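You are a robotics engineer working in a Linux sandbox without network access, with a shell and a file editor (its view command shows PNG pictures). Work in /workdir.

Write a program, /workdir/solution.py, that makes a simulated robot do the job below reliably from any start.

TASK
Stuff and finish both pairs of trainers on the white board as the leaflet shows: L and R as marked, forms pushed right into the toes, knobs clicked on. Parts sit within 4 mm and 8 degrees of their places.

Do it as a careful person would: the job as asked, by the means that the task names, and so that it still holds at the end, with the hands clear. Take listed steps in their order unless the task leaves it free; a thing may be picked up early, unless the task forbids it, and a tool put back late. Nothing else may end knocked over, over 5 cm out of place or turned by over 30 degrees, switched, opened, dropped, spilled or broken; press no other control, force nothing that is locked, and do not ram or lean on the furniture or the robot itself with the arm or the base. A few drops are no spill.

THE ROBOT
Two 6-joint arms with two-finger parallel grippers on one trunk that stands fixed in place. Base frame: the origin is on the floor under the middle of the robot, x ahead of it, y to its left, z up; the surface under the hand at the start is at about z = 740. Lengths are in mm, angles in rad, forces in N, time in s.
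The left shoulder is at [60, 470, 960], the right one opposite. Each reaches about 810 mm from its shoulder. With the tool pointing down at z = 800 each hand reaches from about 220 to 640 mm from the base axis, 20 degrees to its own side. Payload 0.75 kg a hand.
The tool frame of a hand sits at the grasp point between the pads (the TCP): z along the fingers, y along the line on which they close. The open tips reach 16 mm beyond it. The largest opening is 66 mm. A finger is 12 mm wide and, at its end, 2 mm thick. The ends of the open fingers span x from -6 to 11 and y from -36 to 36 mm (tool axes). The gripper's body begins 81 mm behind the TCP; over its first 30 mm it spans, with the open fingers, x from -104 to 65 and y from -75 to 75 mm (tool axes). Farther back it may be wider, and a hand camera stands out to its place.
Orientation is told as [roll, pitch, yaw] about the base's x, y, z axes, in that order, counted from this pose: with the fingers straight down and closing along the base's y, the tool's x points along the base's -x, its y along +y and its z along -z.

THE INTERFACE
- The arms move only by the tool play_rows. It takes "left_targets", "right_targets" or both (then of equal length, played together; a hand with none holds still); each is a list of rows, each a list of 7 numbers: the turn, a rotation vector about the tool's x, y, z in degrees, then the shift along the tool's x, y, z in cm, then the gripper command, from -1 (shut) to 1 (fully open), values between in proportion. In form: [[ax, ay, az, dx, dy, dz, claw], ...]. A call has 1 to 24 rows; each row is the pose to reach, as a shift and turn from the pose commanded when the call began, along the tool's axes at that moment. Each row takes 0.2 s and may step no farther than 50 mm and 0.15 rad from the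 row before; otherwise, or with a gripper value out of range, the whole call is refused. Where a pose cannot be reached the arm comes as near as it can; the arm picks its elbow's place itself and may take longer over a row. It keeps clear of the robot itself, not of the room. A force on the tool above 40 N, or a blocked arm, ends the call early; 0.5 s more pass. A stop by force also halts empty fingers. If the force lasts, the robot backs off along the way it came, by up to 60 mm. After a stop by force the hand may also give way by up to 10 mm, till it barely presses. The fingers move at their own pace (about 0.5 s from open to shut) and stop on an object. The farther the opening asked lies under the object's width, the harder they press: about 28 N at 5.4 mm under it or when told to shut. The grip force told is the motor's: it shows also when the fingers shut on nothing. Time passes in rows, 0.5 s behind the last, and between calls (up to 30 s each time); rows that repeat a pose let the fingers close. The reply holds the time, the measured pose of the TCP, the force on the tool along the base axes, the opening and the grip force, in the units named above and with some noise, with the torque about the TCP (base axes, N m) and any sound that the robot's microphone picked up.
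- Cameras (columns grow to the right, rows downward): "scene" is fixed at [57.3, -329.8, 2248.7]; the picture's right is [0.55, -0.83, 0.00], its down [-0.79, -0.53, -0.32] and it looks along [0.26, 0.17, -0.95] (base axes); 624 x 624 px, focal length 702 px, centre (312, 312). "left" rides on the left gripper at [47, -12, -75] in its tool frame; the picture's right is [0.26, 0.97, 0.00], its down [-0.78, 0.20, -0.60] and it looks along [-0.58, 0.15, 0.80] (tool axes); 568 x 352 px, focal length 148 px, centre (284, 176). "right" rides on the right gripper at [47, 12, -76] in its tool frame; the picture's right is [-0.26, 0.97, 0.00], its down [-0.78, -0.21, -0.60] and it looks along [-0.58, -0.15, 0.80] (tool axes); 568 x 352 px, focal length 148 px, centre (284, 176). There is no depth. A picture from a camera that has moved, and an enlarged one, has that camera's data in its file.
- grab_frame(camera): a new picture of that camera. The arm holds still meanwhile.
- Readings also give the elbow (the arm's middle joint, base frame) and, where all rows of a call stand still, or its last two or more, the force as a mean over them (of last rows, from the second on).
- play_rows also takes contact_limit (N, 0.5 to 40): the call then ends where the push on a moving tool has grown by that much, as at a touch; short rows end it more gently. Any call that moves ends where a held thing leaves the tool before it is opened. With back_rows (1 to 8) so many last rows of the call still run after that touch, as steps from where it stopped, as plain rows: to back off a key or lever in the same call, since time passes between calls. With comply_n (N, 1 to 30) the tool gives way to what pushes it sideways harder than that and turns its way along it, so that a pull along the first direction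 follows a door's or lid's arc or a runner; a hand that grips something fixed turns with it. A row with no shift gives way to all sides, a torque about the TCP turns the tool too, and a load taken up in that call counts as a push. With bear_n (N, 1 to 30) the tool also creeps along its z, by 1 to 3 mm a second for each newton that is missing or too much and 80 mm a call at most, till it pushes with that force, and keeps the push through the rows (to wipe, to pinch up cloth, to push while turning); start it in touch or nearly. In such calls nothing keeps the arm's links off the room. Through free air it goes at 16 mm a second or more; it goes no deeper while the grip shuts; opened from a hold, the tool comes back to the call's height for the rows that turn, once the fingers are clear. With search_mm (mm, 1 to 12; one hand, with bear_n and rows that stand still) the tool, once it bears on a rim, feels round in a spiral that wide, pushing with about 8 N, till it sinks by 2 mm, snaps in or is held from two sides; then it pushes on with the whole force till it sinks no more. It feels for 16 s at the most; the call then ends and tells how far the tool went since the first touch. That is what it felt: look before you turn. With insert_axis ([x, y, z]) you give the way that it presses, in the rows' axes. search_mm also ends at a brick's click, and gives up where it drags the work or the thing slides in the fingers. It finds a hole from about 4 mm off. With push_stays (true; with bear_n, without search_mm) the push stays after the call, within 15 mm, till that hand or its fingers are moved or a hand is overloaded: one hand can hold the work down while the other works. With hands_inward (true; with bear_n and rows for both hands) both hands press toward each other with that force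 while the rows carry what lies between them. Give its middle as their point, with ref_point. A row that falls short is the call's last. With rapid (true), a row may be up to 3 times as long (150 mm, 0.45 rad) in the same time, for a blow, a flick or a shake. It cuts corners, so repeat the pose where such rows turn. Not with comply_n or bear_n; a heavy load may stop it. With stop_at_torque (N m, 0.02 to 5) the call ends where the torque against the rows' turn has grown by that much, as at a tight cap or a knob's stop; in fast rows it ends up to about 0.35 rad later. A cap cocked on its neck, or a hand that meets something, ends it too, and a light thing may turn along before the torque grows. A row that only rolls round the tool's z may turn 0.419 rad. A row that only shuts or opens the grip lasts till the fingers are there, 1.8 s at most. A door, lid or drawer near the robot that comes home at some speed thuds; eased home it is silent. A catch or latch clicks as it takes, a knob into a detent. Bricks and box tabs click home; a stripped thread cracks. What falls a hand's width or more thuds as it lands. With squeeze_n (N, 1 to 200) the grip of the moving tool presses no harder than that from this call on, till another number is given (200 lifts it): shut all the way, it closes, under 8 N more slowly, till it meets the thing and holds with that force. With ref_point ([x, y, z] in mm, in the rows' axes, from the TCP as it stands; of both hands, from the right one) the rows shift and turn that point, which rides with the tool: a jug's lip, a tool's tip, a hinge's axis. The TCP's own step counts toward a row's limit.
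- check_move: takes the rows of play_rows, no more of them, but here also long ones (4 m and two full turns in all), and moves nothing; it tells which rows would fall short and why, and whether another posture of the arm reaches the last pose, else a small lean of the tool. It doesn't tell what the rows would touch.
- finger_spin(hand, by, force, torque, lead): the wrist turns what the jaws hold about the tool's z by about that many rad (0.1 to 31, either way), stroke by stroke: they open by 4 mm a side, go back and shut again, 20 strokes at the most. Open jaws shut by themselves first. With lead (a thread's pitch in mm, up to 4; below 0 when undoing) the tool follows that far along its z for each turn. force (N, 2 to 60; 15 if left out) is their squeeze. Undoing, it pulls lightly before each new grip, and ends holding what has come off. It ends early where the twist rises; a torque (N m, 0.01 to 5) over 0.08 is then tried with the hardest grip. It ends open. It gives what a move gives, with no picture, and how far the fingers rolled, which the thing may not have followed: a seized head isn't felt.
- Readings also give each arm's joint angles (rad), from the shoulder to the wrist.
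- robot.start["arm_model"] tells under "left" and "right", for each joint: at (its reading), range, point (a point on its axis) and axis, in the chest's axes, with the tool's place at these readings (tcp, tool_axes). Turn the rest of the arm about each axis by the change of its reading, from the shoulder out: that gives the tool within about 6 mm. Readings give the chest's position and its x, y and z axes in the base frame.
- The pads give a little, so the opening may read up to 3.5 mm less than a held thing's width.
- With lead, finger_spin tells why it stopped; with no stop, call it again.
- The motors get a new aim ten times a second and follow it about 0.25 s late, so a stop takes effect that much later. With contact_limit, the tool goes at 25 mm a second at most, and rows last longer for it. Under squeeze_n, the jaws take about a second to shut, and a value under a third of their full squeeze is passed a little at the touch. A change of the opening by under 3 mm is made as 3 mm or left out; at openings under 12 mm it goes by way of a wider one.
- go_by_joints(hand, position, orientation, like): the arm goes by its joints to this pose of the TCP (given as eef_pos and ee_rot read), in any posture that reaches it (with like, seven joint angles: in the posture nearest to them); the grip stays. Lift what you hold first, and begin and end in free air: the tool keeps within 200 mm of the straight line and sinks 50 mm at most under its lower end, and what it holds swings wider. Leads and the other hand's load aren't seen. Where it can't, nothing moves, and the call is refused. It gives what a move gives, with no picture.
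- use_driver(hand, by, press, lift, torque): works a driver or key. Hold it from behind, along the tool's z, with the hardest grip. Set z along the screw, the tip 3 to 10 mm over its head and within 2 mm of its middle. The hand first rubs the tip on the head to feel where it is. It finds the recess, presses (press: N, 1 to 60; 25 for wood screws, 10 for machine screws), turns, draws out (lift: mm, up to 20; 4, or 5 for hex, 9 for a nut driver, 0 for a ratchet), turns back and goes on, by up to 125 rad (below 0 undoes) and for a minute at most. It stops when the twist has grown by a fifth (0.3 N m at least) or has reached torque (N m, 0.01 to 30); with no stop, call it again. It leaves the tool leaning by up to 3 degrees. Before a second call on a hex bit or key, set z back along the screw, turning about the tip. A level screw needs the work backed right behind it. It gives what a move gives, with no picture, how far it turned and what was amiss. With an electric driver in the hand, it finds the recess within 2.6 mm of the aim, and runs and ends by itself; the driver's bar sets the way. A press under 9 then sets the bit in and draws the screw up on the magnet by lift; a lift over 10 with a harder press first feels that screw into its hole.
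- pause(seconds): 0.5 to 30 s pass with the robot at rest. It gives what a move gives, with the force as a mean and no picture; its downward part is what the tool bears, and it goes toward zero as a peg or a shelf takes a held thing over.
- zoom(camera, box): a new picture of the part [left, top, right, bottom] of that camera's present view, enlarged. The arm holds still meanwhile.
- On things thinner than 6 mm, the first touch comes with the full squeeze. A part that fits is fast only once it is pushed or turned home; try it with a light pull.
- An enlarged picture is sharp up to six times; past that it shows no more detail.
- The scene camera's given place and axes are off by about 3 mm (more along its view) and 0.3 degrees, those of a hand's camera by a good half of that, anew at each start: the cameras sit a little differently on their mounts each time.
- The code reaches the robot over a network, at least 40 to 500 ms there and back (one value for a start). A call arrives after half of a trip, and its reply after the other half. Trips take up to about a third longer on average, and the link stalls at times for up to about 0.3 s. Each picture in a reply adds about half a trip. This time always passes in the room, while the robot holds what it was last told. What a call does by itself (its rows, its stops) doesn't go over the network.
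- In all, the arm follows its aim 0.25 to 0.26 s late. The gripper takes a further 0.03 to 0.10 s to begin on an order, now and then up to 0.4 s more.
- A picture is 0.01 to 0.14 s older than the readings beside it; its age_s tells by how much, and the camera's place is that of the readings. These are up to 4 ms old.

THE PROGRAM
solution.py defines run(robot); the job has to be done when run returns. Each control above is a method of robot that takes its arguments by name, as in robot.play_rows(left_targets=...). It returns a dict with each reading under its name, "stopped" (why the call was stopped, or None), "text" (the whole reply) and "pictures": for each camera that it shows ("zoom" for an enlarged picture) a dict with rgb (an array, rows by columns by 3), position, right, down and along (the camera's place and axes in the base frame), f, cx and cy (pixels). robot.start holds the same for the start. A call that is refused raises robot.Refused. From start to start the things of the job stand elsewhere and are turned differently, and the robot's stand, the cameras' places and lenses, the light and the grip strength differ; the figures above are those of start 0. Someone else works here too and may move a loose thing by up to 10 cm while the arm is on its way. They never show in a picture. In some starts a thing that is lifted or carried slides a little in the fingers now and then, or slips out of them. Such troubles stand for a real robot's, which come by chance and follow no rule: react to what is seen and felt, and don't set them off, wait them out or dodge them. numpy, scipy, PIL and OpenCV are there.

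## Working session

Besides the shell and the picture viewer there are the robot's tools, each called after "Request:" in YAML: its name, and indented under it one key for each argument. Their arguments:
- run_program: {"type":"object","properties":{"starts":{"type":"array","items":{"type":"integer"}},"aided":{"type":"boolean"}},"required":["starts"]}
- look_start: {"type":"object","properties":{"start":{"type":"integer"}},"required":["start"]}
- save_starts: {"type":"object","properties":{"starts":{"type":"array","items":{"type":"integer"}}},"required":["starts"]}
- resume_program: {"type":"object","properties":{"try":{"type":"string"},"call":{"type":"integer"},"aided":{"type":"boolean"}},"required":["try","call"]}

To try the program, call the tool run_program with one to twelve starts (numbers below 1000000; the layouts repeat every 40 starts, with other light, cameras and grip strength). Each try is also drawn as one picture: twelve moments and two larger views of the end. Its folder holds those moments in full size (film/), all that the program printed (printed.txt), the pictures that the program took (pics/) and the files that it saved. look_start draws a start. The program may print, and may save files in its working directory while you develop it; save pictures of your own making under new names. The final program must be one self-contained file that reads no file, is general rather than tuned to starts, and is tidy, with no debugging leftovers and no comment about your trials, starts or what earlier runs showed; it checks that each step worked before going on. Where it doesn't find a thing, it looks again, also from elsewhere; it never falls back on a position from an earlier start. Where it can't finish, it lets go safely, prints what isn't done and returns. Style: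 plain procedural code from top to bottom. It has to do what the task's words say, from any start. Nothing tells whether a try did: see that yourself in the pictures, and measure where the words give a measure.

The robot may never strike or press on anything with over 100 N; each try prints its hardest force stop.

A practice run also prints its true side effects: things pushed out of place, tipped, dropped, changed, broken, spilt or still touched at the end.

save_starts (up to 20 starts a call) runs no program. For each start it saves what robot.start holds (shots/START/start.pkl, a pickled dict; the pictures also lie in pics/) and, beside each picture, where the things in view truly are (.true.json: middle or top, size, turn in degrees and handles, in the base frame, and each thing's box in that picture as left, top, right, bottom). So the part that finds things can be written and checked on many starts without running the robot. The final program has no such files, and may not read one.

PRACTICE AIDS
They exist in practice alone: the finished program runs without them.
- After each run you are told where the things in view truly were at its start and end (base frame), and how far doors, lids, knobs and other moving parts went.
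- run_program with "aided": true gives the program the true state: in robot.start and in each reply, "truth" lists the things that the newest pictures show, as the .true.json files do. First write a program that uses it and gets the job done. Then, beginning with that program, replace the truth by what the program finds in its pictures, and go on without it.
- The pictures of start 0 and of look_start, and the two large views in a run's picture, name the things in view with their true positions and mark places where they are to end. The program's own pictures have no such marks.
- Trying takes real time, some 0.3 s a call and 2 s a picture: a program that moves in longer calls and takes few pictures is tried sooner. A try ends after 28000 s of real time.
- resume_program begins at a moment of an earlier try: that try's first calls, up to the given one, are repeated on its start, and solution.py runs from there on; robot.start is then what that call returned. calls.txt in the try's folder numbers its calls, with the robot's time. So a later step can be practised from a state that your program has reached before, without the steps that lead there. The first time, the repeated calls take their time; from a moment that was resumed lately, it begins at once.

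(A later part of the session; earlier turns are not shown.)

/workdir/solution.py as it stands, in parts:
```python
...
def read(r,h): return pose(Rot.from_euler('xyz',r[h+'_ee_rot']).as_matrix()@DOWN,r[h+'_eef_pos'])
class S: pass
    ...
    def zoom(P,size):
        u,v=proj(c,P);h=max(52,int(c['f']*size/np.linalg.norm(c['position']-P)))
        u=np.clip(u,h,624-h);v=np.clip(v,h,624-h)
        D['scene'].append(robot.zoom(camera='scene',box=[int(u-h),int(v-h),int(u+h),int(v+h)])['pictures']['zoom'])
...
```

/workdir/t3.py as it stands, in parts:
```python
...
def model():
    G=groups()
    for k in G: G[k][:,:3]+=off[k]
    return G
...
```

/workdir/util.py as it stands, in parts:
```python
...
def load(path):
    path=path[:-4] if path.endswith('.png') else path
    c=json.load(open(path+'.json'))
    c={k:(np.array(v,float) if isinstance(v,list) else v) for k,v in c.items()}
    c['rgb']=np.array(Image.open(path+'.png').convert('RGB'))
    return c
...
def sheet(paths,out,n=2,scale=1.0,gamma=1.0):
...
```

```bash
cd /workdir; mkdir -p src
cat > src/1_math.py <<'EOF'
"""Stuff and finish two pairs of trainers on the white board, in the leaflet's order.

Lengths are in mm and angles in rad. Poses are 4x4 matrices in the base frame.
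The frame of a thing has its origin on its underside, x toward its toe and z up.
"""
from types import SimpleNamespace

import cv2
import numpy as np
from scipy.optimize import least_squares
from scipy.spatial.transform import Rotation

TABLE = 740.0
SIDE = {"left": -1, "right": 1}
DOWN = np.diag([-1.0, 1.0, -1.0])
DEG = np.pi / 180
S = SimpleNamespace()


class Trouble(Exception):
    """A step did not work out."""


# ---------------------------------------------------------------- poses

def rx(a):
    c, s = np.cos(a), np.sin(a)
    return np.array([[1, 0, 0], [0, c, -s], [0, s, c]])


def ry(a):
    c, s = np.cos(a), np.sin(a)
    return np.array([[c, 0, s], [0, 1, 0], [-s, 0, c]])


def rz(a):
    c, s = np.cos(a), np.sin(a)
    return np.array([[c, -s, 0], [s, c, 0], [0, 0, 1]])


def pose(R=np.eye(3), p=(0, 0, 0)):
    T = np.eye(4)
    T[:3, :3], T[:3, 3] = R, p
    return T


def shift(x=0.0, y=0.0, z=0.0):
    return pose(p=(x, y, z))


def flat(x, y, yaw=0.0, z=TABLE):
    return pose(rz(yaw), (x, y, z))


def inv(T):
    return pose(T[:3, :3].T, -T[:3, :3].T @ T[:3, 3])


def apply(T, points):
    return np.asarray(points, float) @ T[:3, :3].T + T[:3, 3]


def rotvec(T):
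    return Rotation.from_matrix(T[:3, :3]).as_rotvec()


def nudge(d, centre=np.zeros(3)):
    """The motion that turns by d[:3] about centre and then shifts by d[3:]."""
    R = Rotation.from_rotvec(d[:3]).as_matrix()
    return pose(R, centre + d[3:] - R @ centre)


def between(A, B, t):
    R = A[:3, :3] @ Rotation.from_rotvec(t * rotvec(inv(A) @ B)).as_matrix()
    return pose(R, A[:3, 3] + t * (B[:3, 3] - A[:3, 3]))


def norm(v):
    return np.linalg.norm(v, axis=-1)


def wrap(a):
    return (a + np.pi) % (2 * np.pi) - np.pi


def heading(T):
    return np.arctan2(T[1, 0], T[0, 0])


def tilt_of(T):
    return np.arccos(np.clip(T[2, 2], -1, 1))


def tool(p, toward=0.0, lean=0.0, roll=0.0):
    """The hand at p, its fingers leaning from straight down toward an azimuth."""
    return pose(rz(toward) @ ry(-lean) @ rz(roll) @ DOWN, p)


# ---------------------------------------------------------------- arm model

UPPER, FOREARM, HAND = np.array([60.0, 0, 300]), 300.0, 199.8
LOW = np.array([-3.0, -1.75, 0.1, -2.9, 0.12, -2.97])
HIGH = np.array([3.0, 1.19, 3.0, 2.9, 2.12, 2.97])


def shoulder(hand):
    return np.array([60.0, -470.0 * SIDE[hand], 960.0])


def forward(hand, q):
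    s = SIDE[hand]
    A = rz(s * q[0]) @ ry(q[1])
    B = A @ ry(q[2])
    R = B @ rz(s * q[3]) @ ry(q[4]) @ rz(s * q[5])
    return pose(R, shoulder(hand) + A @ UPPER + FOREARM * B[:, 2] + HAND * R[:, 2])


def inverse(hand, T):
    """The elbow-up joint angles for a tool pose, or None if it is too far."""
    s, upper, crook = SIDE[hand], norm(UPPER), np.arctan2(UPPER[0], UPPER[2])
    w = T[:3, 3] - HAND * T[:3, 2] - shoulder(hand)
    c = (w @ w - upper ** 2 - FOREARM ** 2) / (2 * upper * FOREARM)
    if abs(c) >= 1:
        return None
    azimuth, bend = np.arctan2(w[1], w[0]), np.arccos(c)
    rise = np.arctan2(np.hypot(w[0], w[1]), w[2]) - np.arctan2(FOREARM * np.sin(bend), upper + FOREARM * c)
    M = (rz(azimuth) @ ry(rise + bend)).T @ T[:3, :3]
    return np.array([s * azimuth, rise - crook, bend + crook, s * np.arctan2(M[1, 2], M[0, 2]),
                     np.arccos(np.clip(M[2, 2], -1, 1)), s * np.arctan2(M[2, 1], -M[2, 0])])
EOF
cat > src/2_arm.py <<'EOF'


# ---------------------------------------------------------------- true hand poses
# Each arm's errors are 18 numbers: joint offsets, the base's pose and the camera's seat.

ERROR_SIZE = np.r_[np.array([1.0, 0.6, 0.6, 2.5, 2.5, 2.5]) * DEG,
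                   np.full(3, 0.25 * DEG), np.full(3, 6.0), np.full(3, 0.15 * DEG), np.full(3, 2.0)]


def true_tool(hand, q, errors=None):
    e = S.arm[hand].errors if errors is None else errors
    return nudge(e[6:12], shoulder(hand)) @ forward(hand, q + e[:6])


def true_seat(hand, errors=None):
    e = S.arm[hand].errors if errors is None else errors
    return nudge(e[12:], S.arm[hand].seat[:3, 3]) @ S.arm[hand].seat


def joints_for(hand, T, bend=0.45):
    """The joint readings at which the hand truly has pose T, or None if it cannot."""
    e = S.arm[hand].errors
    q = inverse(hand, inv(nudge(e[6:12], shoulder(hand))) @ T)
    if q is None:
        return None
    q = q - e[:6]
    return q if q[2] > bend and (q > LOW).all() and (q < HIGH).all() else None


def joints_read(hand, T, rough):
    """Joint angles that give the read pose T, near the coarsely rounded readings."""
    q = inverse(hand, T)
    return q if q is not None and abs(q - rough).max() < 0.01 else rough


def take_readings(reply):
    for hand, arm in S.arm.items():
        R = Rotation.from_euler("xyz", reply[hand + "_ee_rot"]).as_matrix() @ DOWN
        arm.read = pose(R, reply[hand + "_eef_pos"])
        arm.q = joints_read(hand, arm.read, np.delete(reply[hand + "_joint angles"], 2))
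        arm.width = reply[hand + "_gripper_width"]
        arm.force = np.array(reply[hand + "_ft_force"])
    S.heard += reply["text"]


def where(hand):
    return true_tool(hand, S.arm[hand].q)


def fit_errors(hand):
    """Fit the arm's errors to every sighting of the board and of its own fingers."""
    arm = S.arm[hand]

    def misfit(x):
        e = x * ERROR_SIZE
        seat = true_seat(hand, e)
        out = [x, (seat[:3, 3] - arm.seat_seen) / arm.seat_doubt]
        for q, seen, weight in arm.sightings:
            C = true_tool(hand, q, e) @ seat
            out.append(weight @ np.r_[rotvec(C @ inv(seen)), C[:3, 3] - seen[:3, 3]])
        return np.concatenate(out)

    arm.errors = least_squares(misfit, arm.errors / ERROR_SIZE, loss="soft_l1", f_scale=2, max_nfev=12).x * ERROR_SIZE


# ---------------------------------------------------------------- moving
# A joint stops short of its command by its friction and the arm's weight. That lead,
# for falling and rising angles, is added to every row and corrected from the readings.

LEAD = np.array([[-2.5, -41, -12, -4, -6, -4], [2.5, -6.5, 5, 4, 2, 6]]) / 1000
LEVER = np.array([650, 650, 450, 150, 200, 20])
SIX = np.arange(6)


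def play(hand, commands, **options):
    """Play commanded joint angles as rows. Returns why it was stopped, or None."""
    arm = S.arm[hand]
    poses, last = [], arm.command
    for q in commands:
        T = forward(hand, q)
        n = int(max(norm(T[:3, 3] - last[:3, 3]) / 49, norm(rotvec(inv(last) @ T)) / 0.147)) + 1
        poses += [between(last, T, (i + 1) / n) for i in range(n)]
        last = T
    for i in range(0, len(poses), 24):
        steps = [inv(arm.command) @ T for T in poses[i:i + 24]]
        rows = [np.r_[rotvec(D) / DEG, D[:3, 3] / 10, arm.claw].tolist() for D in steps]
        reply = S.robot.play_rows(**{hand + "_targets": rows}, **options)
        take_readings(reply)
        if reply["stopped"]:
            arm.aim, arm.lost = arm.q + arm.lead.mean(0), True
            arm.command = forward(hand, arm.aim)
            return reply["stopped"]
        arm.command = poses[i:i + 24][-1]
    arm.aim = commands[-1]
    return None


def follow(hand, path, learn=True, **options):
    """Move through joint angles, leading each joint by its friction."""
    arm = S.arm[hand]
    lead, turned, commands = arm.aim - arm.q, arm.q.copy(), []
    way = np.full(6, -1)
    for q in path:
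        going = abs(q - turned) * LEVER > 0.35
        way = np.where(going, q > turned, way)
        lead = np.where(going, arm.lead[way, SIX], lead)
        turned = np.where(going, q, turned)
        commands.append(turned + lead)
    stopped = play(hand, commands + commands[-1:], **options)
    if learn and not stopped:
        change = np.clip(arm.aim - arm.q - arm.lead[way, SIX], -0.012, 0.012)
        arm.lead[way, SIX] += 0.8 * change * (way >= 0)
    return stopped


def straight(hand, poses, step=12.0):
    """Joint angles along straight lines through the poses, or None if it leaves the arm's reach."""
    path = []
    for A, B in zip(poses, poses[1:]):
        n = int(max(norm(B[:3, 3] - A[:3, 3]) / step, norm(rotvec(inv(A) @ B)) / min(0.11, step / 150))) + 1
        for i in range(n):
            q = joints_for(hand, between(A, B, (i + 1) / n), 0.33)
            if q is None or path and abs(q - path[-1]).max() > 0.6:
                return None
            path.append(q)
    return path


def glide(hand, *poses, step=12.0, **options):
    path = straight(hand, [where(hand), *poses], step)
    if path is None:
        raise Trouble("a pose is out of the %s arm's reach" % hand)
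    return follow(hand, path, **options)


def settle(hand, T, within=0.9, tries=5):
    """Work off what is left between the hand and pose T, in free air."""
    for _ in range(tries):
        now = where(hand)
        if norm(now[:3, 3] - T[:3, 3]) < within and norm(rotvec(inv(now) @ T)) < 0.012 * within:
            break
        glide(hand, T)


def set_claw(hand, width, **options):
    """Open or shut the fingers to a width, the arm keeping still."""
    arm = S.arm[hand]
    arm.claw = float(np.clip(width / 33 - 1, -1, 1))
    return play(hand, [arm.aim] * 3, **options)


def jump(hand, q):
    """Go by the joints in free air, which also makes the commanded pose known again."""
    arm = S.arm[hand]
    aim = q + arm.lead[(q > arm.q).astype(int), SIX]
    T = forward(hand, aim)
    reply = S.robot.go_by_joints(hand=hand, position=T[:3, 3].tolist(), like=np.insert(aim, 2, 0).tolist(),
                                 orientation=Rotation.from_matrix(T[:3, :3] @ DOWN).as_euler("xyz").tolist())
    take_readings(reply)
    arm.aim, arm.command, arm.lost = aim, T, bool(reply["stopped"])


def swing(hand, q):
    """Turn all joints evenly to the angles q."""
    now = S.arm[hand].q
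    fine = [now + (q - now) * t for t in np.linspace(0, 1, 121)]
    path, last = [], forward(hand, now)
    for a, b in zip(fine, fine[1:]):
        T = forward(hand, b)
        if norm(T[:3, 3] - last[:3, 3]) > 44 or norm(rotvec(inv(last) @ T)) > 0.135:
            path.append(a)
            last = forward(hand, a)
    return follow(hand, path + [q], learn=False)


def start_arms(robot):
    S.robot, S.heard = robot, ""
    S.arm = {hand: SimpleNamespace(errors=np.zeros(18), lead=LEAD.copy(), claw=1.0, lost=True, sightings=[],
                                   seat_seen=np.zeros(3), seat_doubt=1e6) for hand in SIDE}
    take_readings(robot.start)
    for hand, arm in S.arm.items():
        arm.seat = inv(arm.read) @ camera_pose(robot.start["pictures"][hand])
        arm.aim, arm.command = arm.q, arm.read
EOF
cat > src/3_vision.py <<'EOF'


# ---------------------------------------------------------------- pictures

LIGHT, RED, WARM, GREEN = range(4)


def camera_pose(picture):
    R = np.array([picture["right"], picture["down"], picture["along"]], float).T
    return pose(Rotation.from_matrix(R).as_matrix(), picture["position"])


def make_view(picture, place):
    """A picture with its camera's true pose and the colour channels in which edges are sought."""
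    rgb = np.asarray(picture["rgb"]).astype(np.float32)
    r, g, b = np.moveaxis(cv2.GaussianBlur(rgb, (0, 0), 0.8), 2, 0)
    return SimpleNamespace(rgb=rgb, place=place, f=picture["f"], centre=np.array([picture["cx"], picture["cy"]]) - 0.5,
                           size=np.array(rgb.shape[1::-1]), channels=np.stack([b, r - g, r - b, g]),
                           free=np.ones(rgb.shape[:2], bool))


def pixels(view, points):
    """Where points of the base frame show in a view, and how far ahead of it they are."""
    P = apply(inv(view.place), points)
    return view.f * P[..., :2] / np.maximum(P[..., 2:], 1e-3) + view.centre, P[..., 2]


def in_view(view, uv, depth):
    u, v = np.moveaxis(np.clip(uv, 0, view.size - 1).astype(int), -1, 0)
    return (depth > 15) & (uv > 2).all(-1) & (uv < view.size - 3).all(-1) & view.free[v, u]


def sample(channels, which, uv):
    height, width = channels.shape[1:]
    u, v = np.clip(uv[..., 0], 0, width - 1), np.clip(uv[..., 1], 0, height - 1) + height * which
    return cv2.remap(channels.reshape(-1, width), u.astype(np.float32), v.astype(np.float32), cv2.INTER_LINEAR)


def from_above(view, frame, half, grain):
    """The view laid flat on the plane of a frame: colours, where they are valid, and each cell's place."""
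    x, y = np.meshgrid(np.arange(half[0], -half[0] - 1e-6, -grain), np.arange(half[1], -half[1] - 1e-6, -grain),
                       indexing="ij")
    points = apply(frame, np.stack([x, y, 0 * x], -1))
    uv, depth = pixels(view, points)
    valid = in_view(view, uv, depth)
    uv = np.clip(uv, -1, view.size).astype(np.float32)
    return cv2.remap(view.rgb, uv[..., 0], uv[..., 1], cv2.INTER_LINEAR), valid, points


def zoom_box(whole, points):
    """The box of a camera's view that holds the points, or None if they are not in it."""
    uv, depth = pixels(whole, points)
    if (depth < 15).all():
        return None
    uv = np.clip(uv[depth >= 15], 0, whole.size)
    half = np.clip(np.max(np.ptp(uv, axis=0) / whole.size), 1 / 6, 1) * whole.size / 2
    middle = np.clip((uv.min(0) + uv.max(0)) / 2, half, whole.size - half)
    return [int(round(v)) for v in np.r_[middle - half, middle + half]]


def look(camera, points=None):
    """A new view from a camera, enlarged on the given points."""
    whole = S.whole[camera]
    whole.place = S.scene_place if camera == "scene" else where(camera) @ true_seat(camera)
    box = None if points is None else zoom_box(whole, points)
    if box is None or box[2] - box[0] > 0.95 * whole.size[0]:
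        picture = S.robot.grab_frame(camera=camera)["pictures"][camera]
    else:
        picture = S.robot.zoom(camera=camera, box=box)["pictures"]["zoom"]
    if camera == "scene":
        return make_view(picture, S.scene_place)
    arm = S.arm[camera]
    q = joints_read(camera, camera_pose(picture) @ inv(arm.seat), arm.q)
    view = make_view(picture, true_tool(camera, q) @ true_seat(camera))
    view.q, view.hand = q, true_tool(camera, q)
    mask_fingers(view, arm.width)
    return view


# ---------------------------------------------------------------- edge models
# An edge is a row: point, tangent, channel. The channel grows toward the tangent's right.

def chain(points, step=4.0, channel=LIGHT):
    rows = []
    points = np.asarray(points, float)
    for a, b in zip(points, points[1:]):
        length = norm(b - a)
        n = max(1, round(length / step))
        rows += [np.r_[a + (b - a) * (i + 0.5) / n, (b - a) / length, channel] for i in range(n)]
    return np.array(rows)


def polygon(xy, z, step=4.0, sign=1, channel=LIGHT):
    """A level polygon whose channel is lower inside (sign 1) or higher inside (sign -1)."""
    P = np.c_[xy, np.full(len(xy), z)]
    if sign * np.cross(P, np.roll(P, -1, 0))[:, 2].sum() < 0:
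        P = P[::-1]
    return chain(np.vstack([P, P[:1]]), step, channel)


def circle(centre, radius, n=24, sign=1, channel=LIGHT):
    a = sign * np.arange(n) * 2 * np.pi / n
    c, s, zero = np.cos(a), np.sin(a), np.zeros(n)
    return np.c_[centre + radius * np.c_[c, s, zero], -sign * s, sign * c, zero, zero + channel]


def rectangle(x, y, half_x, half_y):
    return np.array([[-1, -1], [1, -1], [1, 1], [-1, 1]]) * [half_x, half_y] + [x, y]


def moved(T, edges):
    return np.c_[apply(T, edges[:, :3]), edges[:, 3:6] @ T[:3, :3].T, edges[:, 6]]


def project_edges(view, edges):
    uv, depth = pixels(view, edges[:, :3])
    t = pixels(view, edges[:, :3] + 0.2 * edges[:, 3:6])[0] - uv
    t /= norm(t)[:, None] + 1e-9
    return uv, np.c_[t[:, 1], -t[:, 0]] * -1, in_view(view, uv, depth)


def find_edges(view, edges, reach):
    """For each model edge, the nearest strong step in the picture along its normal."""
    uv, n, visible = project_edges(view, edges)
    s = np.arange(-reach - 1, reach + 1.01, 0.5)
    profile = sample(view.channels, edges[:, 6:], uv[:, None] + s[:, None] * n[:, None])
    g, s = profile[:, 2:] - profile[:, :-2], s[1:-1]
    i, j = np.clip(np.argmax(g * np.exp(-0.5 * (s / reach) ** 2), 1), 1, len(s) - 2), np.arange(len(edges))
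    a, b, c = g[j, i - 1], g[j, i], g[j, i + 1]
    offset = s[i] + 0.5 * np.clip(0.5 * (a - c) / np.minimum(a - 2 * b + c, -1e-6), -1, 1)
    weight = np.clip(b / 10, 0, 1) * (b > 1.8) * (b >= a) * (b >= c) * visible
    return uv + offset[:, None] * n, n, weight, visible


def align(views, model, start, doubt, reaches=(10, 6, 4, 3, 2, 2), centre=None):
    """Refine the pose of a model on the edges in the views.

    model(view, pose) gives edges in the thing's frame; doubt is how far the start may be off
    (three turns about centre, three shifts). Gives the pose, the number of edges that were met,
    their share of those in view, and the information matrix.
    """
    centre = start[:3, 3] if centre is None else centre
    d, prior = np.zeros(6), np.diag(np.asarray(doubt, float) ** -2)
    for reach in reaches:
        T = nudge(d, centre) @ start
        shapes = [model(view, T) for view in views]
        hits = [find_edges(view, moved(T, edges), reach) for view, edges in zip(views, shapes)]
        scale = 0.25 * reach
        for _ in range(3):
            T = nudge(d, centre) @ start
            info, pull, met, shown = np.zeros((6, 6)), np.zeros(6), 0, 0
            for view, edges, (uv, n, weight, visible) in zip(views, shapes, hits):
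                P = apply(T, edges[:, :3])
                now, depth = pixels(view, P)
                miss = np.sum((uv - now) * n, 1) * visible
                G = np.c_[view.f * n, -np.sum(n * (now - view.centre), 1)] / np.maximum(depth, 15)[:, None]
                G = G @ view.place[:3, :3].T * visible[:, None]
                J = np.c_[np.cross(P - centre - d[3:], G), G]
                k = weight / (1 + (miss / scale) ** 2) / max(1, scale) ** 2
                info, pull = info + J.T @ (J * k[:, None]), pull + J.T @ (k * miss)
                met, shown = met + np.sum((weight > 0) & (abs(miss) < 0.6 * reach)), shown + visible.sum()
            d = d + np.linalg.solve(info + prior, pull - prior @ d)
    return SimpleNamespace(pose=nudge(d, centre) @ start, met=met, share=met / max(shown, 1), info=info)


def best_of(view, edges, poses, blur=2.0):
    """The poses ranked by how well the edges lie on steps in the picture."""
    poses = np.asarray(poses)
    channels = np.stack([cv2.GaussianBlur(c, (0, 0), blur) for c in view.channels])
    points = edges[:, :3] @ poses[:, :3, :3].transpose(0, 2, 1) + poses[:, None, :3, 3]
    uv, depth = pixels(view, points)
    t = pixels(view, points + 0.2 * edges[:, 3:6] @ poses[:, :3, :3].transpose(0, 2, 1))[0] - uv
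    n = np.stack([-t[..., 1], t[..., 0]], -1) * blur / (norm(t)[..., None] + 1e-9)
    step = sample(channels, edges[:, 6], uv + n) - sample(channels, edges[:, 6], uv - n)
    return poses[np.argsort(-(np.clip(step, -10, 25) * in_view(view, uv, depth)).sum(1))]


def grid(*axes):
    return np.stack(np.meshgrid(*axes, indexing="ij"), -1).reshape(-1, len(axes))


# ---------------------------------------------------------------- the board

FLOOR, TOP = 9.0, 17.0
BAY_Y = (150.0, 50.0, -50.0, -150.0)
GLYPH = {"L": [np.array([[17.3, 12], [-17.3, 12], [-17.3, -13.7], [-11.9, -13.7], [-11.9, 5], [17.3, 5]])],
         "R": [np.array([[16.6, 14.2], [-16.7, 14.2], [-16.7, 7.4], [-3.9, 7.4], [-3.9, -1], [-16.7, -8.9],
                         [-16.7, -16.3], [-3, -7.5], [-0.7, -11.5], [3.8, -14.5], [8.9, -14.7], [13.3, -12.5],
                         [15.6, -9], [16.6, -4.6]]),
               np.array([[11.3, 7.5], [11.3, -2.8], [10.9, -5.4], [8.7, -7.7], [4.2, -7.7], [2.4, -6.3],
                         [1.3, -4.3], [1.3, 7.5]])]}


def letter(name, x, y, z, scale, step=4.0):
    return np.vstack([polygon(xy * scale + [x, y], z, step, 1 - 2 * i) for i, xy in enumerate(GLYPH[name])])


def board_edges():
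    parts = []
    for name, y in zip("LRLR", BAY_Y):
        parts += [polygon(rectangle(-34, y, 25, 15), FLOOR, 5), letter(name, 41, y, FLOOR + 0.2, 1),
                  letter(name, -116.1, y, TOP + 0.1, 0.5, 3)]
    for s in (1, -1):
        parts += [chain([[128.1 * s, 190 * s, TOP], [128.1 * s, -190 * s, TOP]], 8),
                  chain([[-116 * s, 202.1 * s, TOP], [116 * s, 202.1 * s, TOP]], 8)]
    return np.vstack(parts)


BOARD = board_edges()


def spot_board(view):
    """The board's rough pose, by matching a drawing of it to the view laid flat."""
    grain = 2.5
    drawing = np.ones((int(250 / grain), int(396 / grain), 3), np.float32)
    for i, (name, y) in enumerate(zip("LRLR", BAY_Y)):
        shapes = [(rectangle(-34, y, 25, 15), (0.85, 0.35, 0.15) if i > 1 else (0.2, 0.2, 0.2)),
                  (GLYPH[name][0] + [41, y], (0.2, 0.2, 0.2))]
        for xy, colour in shapes:
            cells = (np.array(drawing.shape[1::-1]) - 1) / 2 - xy[:, ::-1] / grain
            cv2.fillPoly(drawing, [np.round(cells).astype(np.int32)], colour)
    found = []
    for yaw in np.arange(-12, 13, 3) * DEG:
        rgb, _, points = from_above(view, flat(520, 0, yaw, TABLE + FLOOR), (350, 500), grain)
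        score = cv2.matchTemplate(rgb, drawing, cv2.TM_CCOEFF_NORMED)
        i, j = np.unravel_index(score.argmax(), score.shape)
        found.append((score.max(), *points[i + len(drawing) // 2, j + drawing.shape[1] // 2, :2], yaw))
    return flat(*max(found)[1:])


def box_corners(T, low, high):
    return apply(T, grid(*zip(low, high)))


def find_board():
    """Fix the board's pose and correct the scene camera's place on it."""
    rough = spot_board(look("scene"))
    view = look("scene", box_corners(rough, (-150, -220, 0), (150, 220, 20)))
    fit = align([view], lambda *_: BOARD, rough, [0.004, 0.004, 0.05, 8, 8, 4], (14, 10, 6, 4, 3, 2, 2))
    if fit.met < 250 or fit.share < 0.55:
        return False
    S.board = flat(*fit.pose[:2, 3], heading(fit.pose))
    S.scene_place = S.board @ inv(fit.pose) @ S.scene_place
    return True


def sight_board(hand, view, span):
    """Locate the hand's camera on the board, seeking over span rad, and refit the arm's errors."""
    eye, start = view.place[:3, 3], S.board
    if span:
        steps = np.arange(-span, span + 1e-6, 0.014)
        turns = grid(steps, steps, steps[::2]) @ view.place[:3, :3].T
        start = best_of(view, BOARD[::3], [nudge(np.r_[w, 0, 0, 0], eye) @ start for w in turns], 3.0)[0]
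    fit = align([view], lambda *_: BOARD, start, [0.05] * 3 + [15] * 3, (14, 10, 6, 4, 3, 2, 2), eye)
    if fit.met < 110 or fit.share < 0.6:
        return False
    spread = np.linalg.inv(fit.info) * 0.3 + np.diag([0.0012] * 3 + [0.3] * 3) ** 2
    S.arm[hand].sightings.append((view.q, S.board @ inv(fit.pose) @ view.place, np.linalg.inv(np.linalg.cholesky(spread))))
    fit_errors(hand)
    return True


def start_cameras():
    pictures = S.robot.start["pictures"]
    S.whole = {name: make_view(pictures[name], camera_pose(pictures[name])) for name in ("scene", *SIDE)}
    S.scene_place = S.whole["scene"].place
EOF
cat > t9.py <<'EOF'
import pickle
for f in ('1_math','2_arm','3_vision'): exec(open(f'src/{f}.py').read())
np.set_printoptions(precision=2,suppress=True,linewidth=200)
Bs={}
for s in range(20):
    st=pickle.load(open(f'shots/{s}/start.pkl','rb'));p=st['pictures']['scene']
    v=make_view(p,camera_pose(p));B=spot_board(v)
    f=align([v],lambda *_:BOARD,B,[0.004, 0.004, 0.05, 8, 8, 4],(4,3,2,2))
    print(s,B[:2,3],f.pose[:3,3],round(heading(f.pose)/DEG,1),f.met,round(f.share,2));Bs[s]=f.pose[:2,3]
pickle.dump(Bs,open('w/boards.pkl','wb'))
# finger silhouettes
import util
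out=pickle.load(open('w/fits.pkl','rb'));views=pickle.load(open('w/views.pkl','rb'));k=0
FV={}
for s,B in ((9,[487.1,-84.8,740]),(4,[487.25,14.45,740])):
    st=pickle.load(open(f'shots/{s}/start.pkl','rb'))
    start_arms(SimpleNamespace(start=st));S.board=flat(*B[:2])
    ims={h:[] for h in SIDE}
    for h,P,r,z,T,n,m in out[s][1]:
        take_readings({**r,'text':''});arm=S.arm[h]
        q=joints_read(h,camera_pose(z)@inv(arm.seat),arm.q);v=make_view(z,true_tool(h,q)@true_seat(h));v.q=q
        ok=sight_board(h,v,0.14 if len(arm.sightings)<1 else 0.05 if len(arm.sightings)<3 else 0)
        seen=arm.sightings[-1][1]
        print(h,ok,seen[:3,3]-v.place[:3,3],rotvec(seen@inv(v.place))/DEG,end=' | ' if len(arm.sightings)%2 else '\n')
        ims[h].append(z['rgb'])
    for h in SIDE:
        e=S.arm[h].errors;print(s,h,e[:6]/DEG,e[6:9]/DEG,e[9:12],e[12:15]/DEG,e[15:],true_seat(h)[:3,3])
        FV[s,h]=({**z,'rgb':np.percentile(ims[h],85,axis=0).astype(np.uint8)},true_seat(h))
pickle.dump(FV,open('w/fingers.pkl','wb'))
EOF
time python3 t9.py
```

```text
0 [490. -30.] [492.12 -27.71 739.91] 0.1 371 0.67
1 [435. -40.] [436.46 -37.83 739.  ] -0.1 324 0.58
2 [482.5  67.5] [484.48  67.36 738.72] -0.0 498 0.9
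3 [582.5 -32.5] [584.11 -30.94 741.64] 0.2 474 0.86
4 [480.  15.] [483.55  13.23 735.88] 0.1 488 0.88
5 [535.  65.] [538.43  64.42 738.5 ] 0.2 508 0.92
6 [580.   12.5] [583.66  15.8  736.17] 0.0 481 0.87
7 [397.5  75. ] [397.2   76.86 734.96] -0.1 151 0.27
8 [475.  15.] [476.61  17.34 736.45] -0.0 453 0.82
9 [485.  -87.5] [487.52 -86.06 737.38] 0.1 460 0.83
10 [482.5 117.5] [482.94 119.09 740.92] -0.0 403 0.73
11 [437.5 -42.5] [437.71 -40.41 742.06] 0.2 401 0.72
12 [580.   62.5] [583.41  63.17 733.95] 0.2 508 0.92
13 [537.5 112.5] [540.32 115.18 738.95] -0.1 428 0.77
14 [587.5  22.5] [588.72  22.41 742.21] -0.2 460 0.83
15 [542.5  67.5] [544.41  69.09 738.16] -0.3 376 0.68
16 [587.5  10. ] [589.37  12.35 737.47] 0.0 473 0.85
17 [532.5  62.5] [535.91  62.39 736.8 ] 0.0 484 0.87
18 [582.5 -42.5] [585.24 -41.01 736.47] 0.1 488 0.88
19 [482.5 112.5] [484.84 115.73 740.76] -0.0 494 0.89
left True [1.09 4.78 6.89] [-1.93  0.38  0.89] | left True [-0.77  0.43 -1.38] [-0.01  0.1  -0.24]
left True [-2.55 -2.4  -0.42] [-0.02 -0.02 -0.04] | left True [ 0.93 -1.49  1.44] [-0.19  0.19 -0.18]
left True [ 0.29 -0.58  0.26] [-0.07 -0.   -0.03] | left True [ 0.79  0.65 -0.31] [ 0.13  0.23 -0.05]
left True [ 0.36  0.95 -0.29] [-0.15  0.08 -0.12] | left True [-0.42 -1.94  0.2 ] [ 0.09  0.08 -0.07]
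left True [ 0.02  0.93 -0.15] [-0.02 -0.05  0.02] | left True [ 0.06 -1.5   0.21] [ 0.02 -0.01 -0.04]
left True [-0.46 -0.41 -0.37] [ 0.07 -0.13 -0.1 ] | left True [-0.04  0.7   0.08] [-0.06  0.01 -0.03]
left True [-0.24 -1.52  0.48] [0.03 0.02 0.02] | left True [-0.56 -1.79  0.01] [ 0.06  0.03 -0.04]
right True [ 1.13 -9.29 -1.99] [ 0.83  3.56 -5.12] | right True [ 2.03  0.79 -1.71] [ 0.38  0.21 -0.17]
right True [-0.89 -0.31  0.44] [-0.11 -0.05 -0.02] | right False [ 31.95 -65.13   6.45] [-10.68  -6.46  50.61] | right True [ 0.87 -0.27  1.1 ] [-0.23  0.03 -0.09]
right True [-1.65  0.28 -0.65] [-0.05 -0.08  0.03] | right True [ 0.56  0.36 -0.33] [-0.09  0.15  0.31]
right True [-1.17  0.25 -0.56] [ 0.   -0.07 -0.01] | right True [-1.81 -0.8   1.12] [-0.2   0.13 -0.14]
right True [ 0.68 -1.37 -0.07] [0.14 0.15 0.05] | right True [ 0.21 -1.34 -0.14] [-0.04  0.09  0.04]
right True [-0.17 -0.03  0.13] [0.03 0.08 0.09] | right True [1.46 1.06 0.56] [-0.25 -0.12 -0.07]
right True [ 0.17 -0.77 -0.15] [-0.04 -0.02  0.01] | 9 left [-0.55 -0.26  0.08  1.46 -1.31 -0.21] [-0.05  0.24  0.03] [-5.16  1.13  2.56] [ 0.05  0.16 -0.  ] [ 1.42  0.31 -1.62] [ 47.11 -11.81 -75.97]
9 right [-0.93  0.11  0.13  3.06  2.45  3.41] [ 0.27 -0.27 -0.05] [ 7.73 -2.27  0.17] [-0.03  0.11  0.01] [-1.51  0.51  1.86] [ 44.6   13.6  -74.07]
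left True [  0.35 -11.88   6.18] [ 2.82 -2.9  -4.52] | left True [-3.66  2.99 -1.67] [-0.13  0.34  0.06]
left True [ 0.57  3.16 -0.46] [0.02 0.1  0.  ] | left True [-0.23 -0.54  0.52] [-0.09  0.28 -0.54]
left True [-0.55 -0.15  0.01] [ 0.02 -0.02  0.04] | left True [ 0.6  -0.73  0.15] [ 0.12 -0.19 -0.18]
left True [-2.11  0.82 -0.33] [0.05 0.08 0.16] | left True [ 1.67  0.58 -0.23] [ 0.15 -0.04 -0.03]
left True [ 0.82  0.15 -0.77] [ 0.02  0.16 -0.11] | left True [-0.21 -0.09  0.88] [-0.05  0.03  0.04]
left True [-1.07  0.17  0.43] [-0.05  0.11  0.09] | left True [-0.85 -0.62  0.53] [-0.04 -0.01  0.12]
left True [-0.5  -0.27 -0.15] [-0.12  0.06  0.07] | left True [ 0.04  0.05 -0.19] [ 0.03 -0.01  0.01]
right True [ 5.04 -2.3  -2.18] [-1.43  1.6  -2.75] | right True [ 1.66 -0.91  0.96] [-0.15  0.21  0.1 ]
right True [ 0.98  0.07 -0.3 ] [ 0.21  0.03 -0.05] | right True [ 0.75 -0.25  0.41] [-0.14  0.12 -0.18]
right False [ -3.47  78.86 -15.29] [ 36.71 -21.78 -34.17]
right True [0.46 0.88 0.08] [ 0.05 -0.06 -0.03] | right True [-0.38 -0.02  0.18] [-0.04 -0.02 -0.08]
right True [-0.45 -0.37 -0.28] [-0.04 -0.09 -0.  ] | right True [0.06 0.32 0.32] [-0.05  0.09  0.03]
right True [-0.59  0.11 -0.47] [ 0.08 -0.06 -0.03] | right True [-0.04  0.11 -0.18] [ 0.01 -0.01 -0.01]
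right True [ 0.08 -0.33  0.37] [-0.17 -0.03  0.04] | right True [-0.14 -0.05 -0.04] [-0.02  0.04 -0.01]
right True [ 0.   -0.28 -0.02] [-0.01  0.11  0.01] | 4 left [ 0.63 -0.02 -0.44 -1.97 -0.24 -3.73] [ 0.07  0.32 -0.04] [-3.78 -1.82  2.55] [0.1  0.04 0.  ] [3.43 0.55 2.28] [ 49.08 -12.74 -72.56]
4 right [-0.19 -0.12 -0.2   0.37  2.86  1.62] [-0.13  0.15 -0.01] [7.34 0.57 0.06] [0.08 0.04 0.  ] [-2.83 -0.35  2.46] [ 43.47  11.71 -73.2 ]
real	0m11.039s
user	0m10.593s
sys	0m0.603s
```

```bash
cd /workdir; cat runs/006_start9/pics/000_left.json; echo; cat shots/9/pics/000_left.json; echo; cat runs/006_start9/pics/000_scene.json; echo; cat shots/9/pics/000_scene.json; echo; python3 - <<'EOF'
import pickle
for f in ('1_math','2_arm','3_vision'): exec(open(f'src/{f}.py').read())
np.set_printoptions(precision=2,suppress=True,linewidth=200)
st=pickle.load(open(f'shots/9/start.pkl','rb'));print(st['left_eef_pos'],st['left_ee_rot'])
D=pickle.load(open(f'runs/006_start9/data.pkl','rb'))
for h,P,r,z in D['hand'][::2]:
    M=pose(Rotation.from_euler('xyz',r[h+'_ee_rot']).as_matrix()@DOWN,r[h+'_eef_pos'])
    X=inv(M)@camera_pose(z);print(h,X[:3,3],X[:3,2]*100)
for s in range(20):
    st=pickle.load(open(f'shots/{s}/start.pkl','rb'));start_arms(SimpleNamespace(start=st));print(s,S.arm['left'].seat[:3,3],S.arm['right'].seat[:3,3],S.arm['left'].seat[:3,2]*100)
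EOF
```

```text
{"position": [306.9, 22.5, 1034.6], "right": [-0.2537, 0.9672, 0.0135], "down": [0.7804, 0.1963, 0.5937], "along": [0.5716, 0.1611, -0.8046], "f": 147.9, "cx": 284.0, "cy": 176.0, "age_s": 0.04}
{"position": [306.9, 22.5, 1034.6], "right": [-0.2537, 0.9672, 0.0135], "down": [0.7804, 0.1963, 0.5937], "along": [0.5716, 0.1611, -0.8046], "f": 147.9, "cx": 284.0, "cy": 176.0, "age_s": 0.04}
{"position": [188.7, -164.0, 1932.5], "right": [0.0806, -0.9967, 0.0], "down": [-0.9859, -0.0797, -0.1472], "along": [0.1467, 0.0119, -0.9891], "f": 505.8, "cx": 312.0, "cy": 312.0, "age_s": 0.108}
{"position": [188.7, -164.0, 1932.5], "right": [0.0806, -0.9967, 0.0], "down": [-0.9859, -0.0797, -0.1472], "along": [0.1467, 0.0119, -0.9891], "f": 505.8, "cx": 312.0, "cy": 312.0, "age_s": 0.108}
[352.1, 35.5, 960.1] [0.013, 0.007, -0.002]
left [ 48.32 -13.24 -74.49] [-57.71  15.36  80.21]
left [ 48.19 -12.75 -74.38] [-57.85  15.33  80.11]
left [ 48.24 -12.78 -74.14] [-57.81  15.31  80.14]
left [ 46.13 -13.8  -74.73] [-57.52  15.39  80.34]
left [ 47.37 -11.   -74.62] [-57.82  15.26  80.15]
left [ 45.7  -11.55 -74.8 ] [-57.55  15.18  80.36]
left [ 47.34 -11.17 -74.09] [-57.77  15.17  80.2 ]
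right [ 47.91  11.84 -75.77] [-57.62 -15.28  80.29]
right [ 46.71  11.21 -75.38] [-57.44 -15.35  80.4 ]
right [ 46.59  11.3  -75.22] [-57.65 -15.41  80.25]
right [ 48.05  12.25 -74.44] [-57.75 -15.34  80.19]
right [ 47.46  11.41 -75.  ] [-57.61 -15.48  80.26]
right [ 47.06  14.05 -75.53] [-57.79 -15.38  80.15]
right [ 48.03  12.84 -75.13] [-57.7  -15.19  80.25]
0 [ 47.77 -13.31 -74.54] [ 47.78  11.42 -75.68] [-57.63  15.33  80.27]
1 [ 45.4  -12.35 -74.56] [ 45.73  12.39 -75.88] [-57.64  15.38  80.25]
2 [ 47.4 -10.7 -74.8] [ 47.48  13.42 -75.8 ] [-57.67  15.22  80.27]
3 [ 47.87 -11.08 -74.8 ] [ 47.49  13.97 -75.98] [-57.72  15.07  80.26]
4 [ 45.65 -13.29 -74.84] [ 46.31  12.06 -75.66] [-57.63  15.35  80.27]
5 [ 46.55 -11.72 -74.89] [ 46.48  12.84 -76.  ] [-57.8   15.33  80.15]
6 [ 45.95 -11.74 -74.71] [ 46.43  12.87 -75.77] [-57.75  15.45  80.16]
7 [ 46.84 -14.2  -74.56] [ 46.83  11.16 -76.1 ] [-57.8   15.34  80.15]
8 [ 46.1  -12.89 -74.76] [ 46.1   12.16 -75.57] [-57.76  15.3   80.19]
9 [ 45.69 -12.12 -74.35] [ 46.11  13.09 -75.93] [-57.69  15.18  80.26]
10 [ 47.37 -13.53 -74.8 ] [ 47.16  11.54 -75.8 ] [-57.76  15.12  80.22]
11 [ 48.82 -12.26 -74.64] [ 48.21  12.92 -75.74] [-57.79  15.23  80.18]
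12 [ 48.11 -11.83 -74.7 ] [ 47.93  13.12 -75.69] [-57.65  15.03  80.32]
13 [ 48.15 -12.87 -74.86] [ 47.83  12.39 -75.82] [-57.78  15.3   80.17]
14 [ 47.54 -14.15 -74.78] [ 47.68  11.47 -75.96] [-57.72  15.26  80.22]
15 [ 48.35 -11.52 -74.87] [ 47.78  13.16 -76.01] [-57.72  15.13  80.25]
16 [ 47.75 -11.65 -74.79] [ 47.68  13.02 -75.79] [-57.6   15.22  80.32]
17 [ 48.95 -11.78 -74.4 ] [ 47.7   13.76 -75.82] [-57.72  15.36  80.2 ]
18 [ 46.99 -14.2  -74.35] [ 46.88  11.27 -75.66] [-57.66  15.33  80.25]
19 [ 48.1  -13.42 -74.8 ] [ 48.28  12.07 -75.6 ] [-57.68  15.36  80.23]
```

```bash
cd /workdir; python3 - <<'EOF'
import re
s=open('src/3_vision.py').read()
s=s.replace('''    arm = S.arm[camera]
    q = joints_read(camera, camera_pose(picture) @ inv(arm.seat), arm.q)
    view = make_view(picture, true_tool(camera, q) @ true_seat(camera))
    view.q, view.hand = q, true_tool(camera, q)
    mask_fingers(view, arm.width)
    return view''','''    view = make_view(picture, whole.place)
    view.q, view.hand = S.arm[camera].q, where(camera)
    mask_fingers(view, S.arm[camera].width)
    return view''').replace('''    if camera == "scene":
        return make_view(picture, S.scene_place)
    view = make_view(picture, whole.place)
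    view.q, view.hand = S.arm[camera].q, where(camera)
    mask_fingers(view, S.arm[camera].width)
''','''    view = make_view(picture, whole.place)
    if camera != "scene":
        view.q, view.hand = S.arm[camera].q, where(camera)
        mask_fingers(view, S.arm[camera].width)
''')
open('src/3_vision.py','w').write(s)
s=open('t9.py').read()
s=s.replace("q=joints_read(h,camera_pose(z)@inv(arm.seat),arm.q)","q=arm.q").replace("for s in range(20):","for s in range(0):").replace("pickle.dump(Bs,open('w/boards.pkl','wb'))","")
s=s.replace("print(h,ok,seen[:3,3]-v.place[:3,3],rotvec(seen@inv(v.place))/DEG,end=' | ' if len(arm.sightings)%2 else '\\n')","print(round(norm(seen[:3,3]-v.place[:3,3]),1) if ok else None,end=' ')")
s+='''
ims=[]
for (s,h),(z,seat) in FV.items():
    v=make_view(z,seat)
    for y in (-33,33):
        F=pose(np.array([[1,0,0],[0,0,-1],[0,1,0.]]),[0,y,0])  # plane axes: x, z
        rgb,valid,P=from_above(v,F@shift(5,0,0),(25,22),0.15)
        im=(255*(rgb/255)**0.6).astype(np.uint8)
        ims.append(util.grid(im,30,22,0.15,5))
util.sheet(ims,'w/a.png',4)
'''
open('t9.py','w').write(s)
EOF
python3 t9.py
```

```text
8.5 1.6 1.1 1.2 0.2 0.1 0.7 0.6 0.3 0.3 0.2 0.2 0.3 0.5 9.6 2.8 1.4 None 0.5 0.5 0.6 0.2 1.0 0.4 0.5 0.3 0.5 0.4 9 left [-0.47 -0.3   0.23  1.47 -1.36 -0.11] [-0.1   0.14  0.03] [-3.72  1.31  1.22] [ 0.04  0.14 -0.  ] [ 2.1   0.49 -2.72] [ 47.79 -11.64 -77.06]
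9 right [-0.91  0.1   0.18  3.1   2.44  3.37] [ 0.25 -0.3  -0.05] [ 9.06 -2.24 -0.03] [-0.03  0.1   0.01] [-0.94  0.01  1.63] [ 45.17  13.1  -74.3 ]
13.4 4.4 1.3 1.1 0.5 0.4 0.5 0.5 0.6 0.3 0.5 0.9 0.6 0.7 7.0 1.4 0.4 1.0 None 0.2 0.3 0.9 0.6 1.2 0.7 1.7 0.3 0.8 4 left [ 0.6   0.16 -0.49 -1.98 -0.3  -3.75] [-0.02  0.27 -0.04] [-3.45 -1.75  1.55] [0.1  0.06 0.  ] [3.63 1.04 1.44] [ 49.27 -12.25 -73.4 ]
4 right [-0.16 -0.04 -0.11  0.38  2.84  1.61] [ 0.01  0.   -0.01] [ 8.78  0.05 -0.54] [0.07 0.09 0.  ] [-2.11  0.13  2.14] [ 44.19  12.19 -73.52]
```

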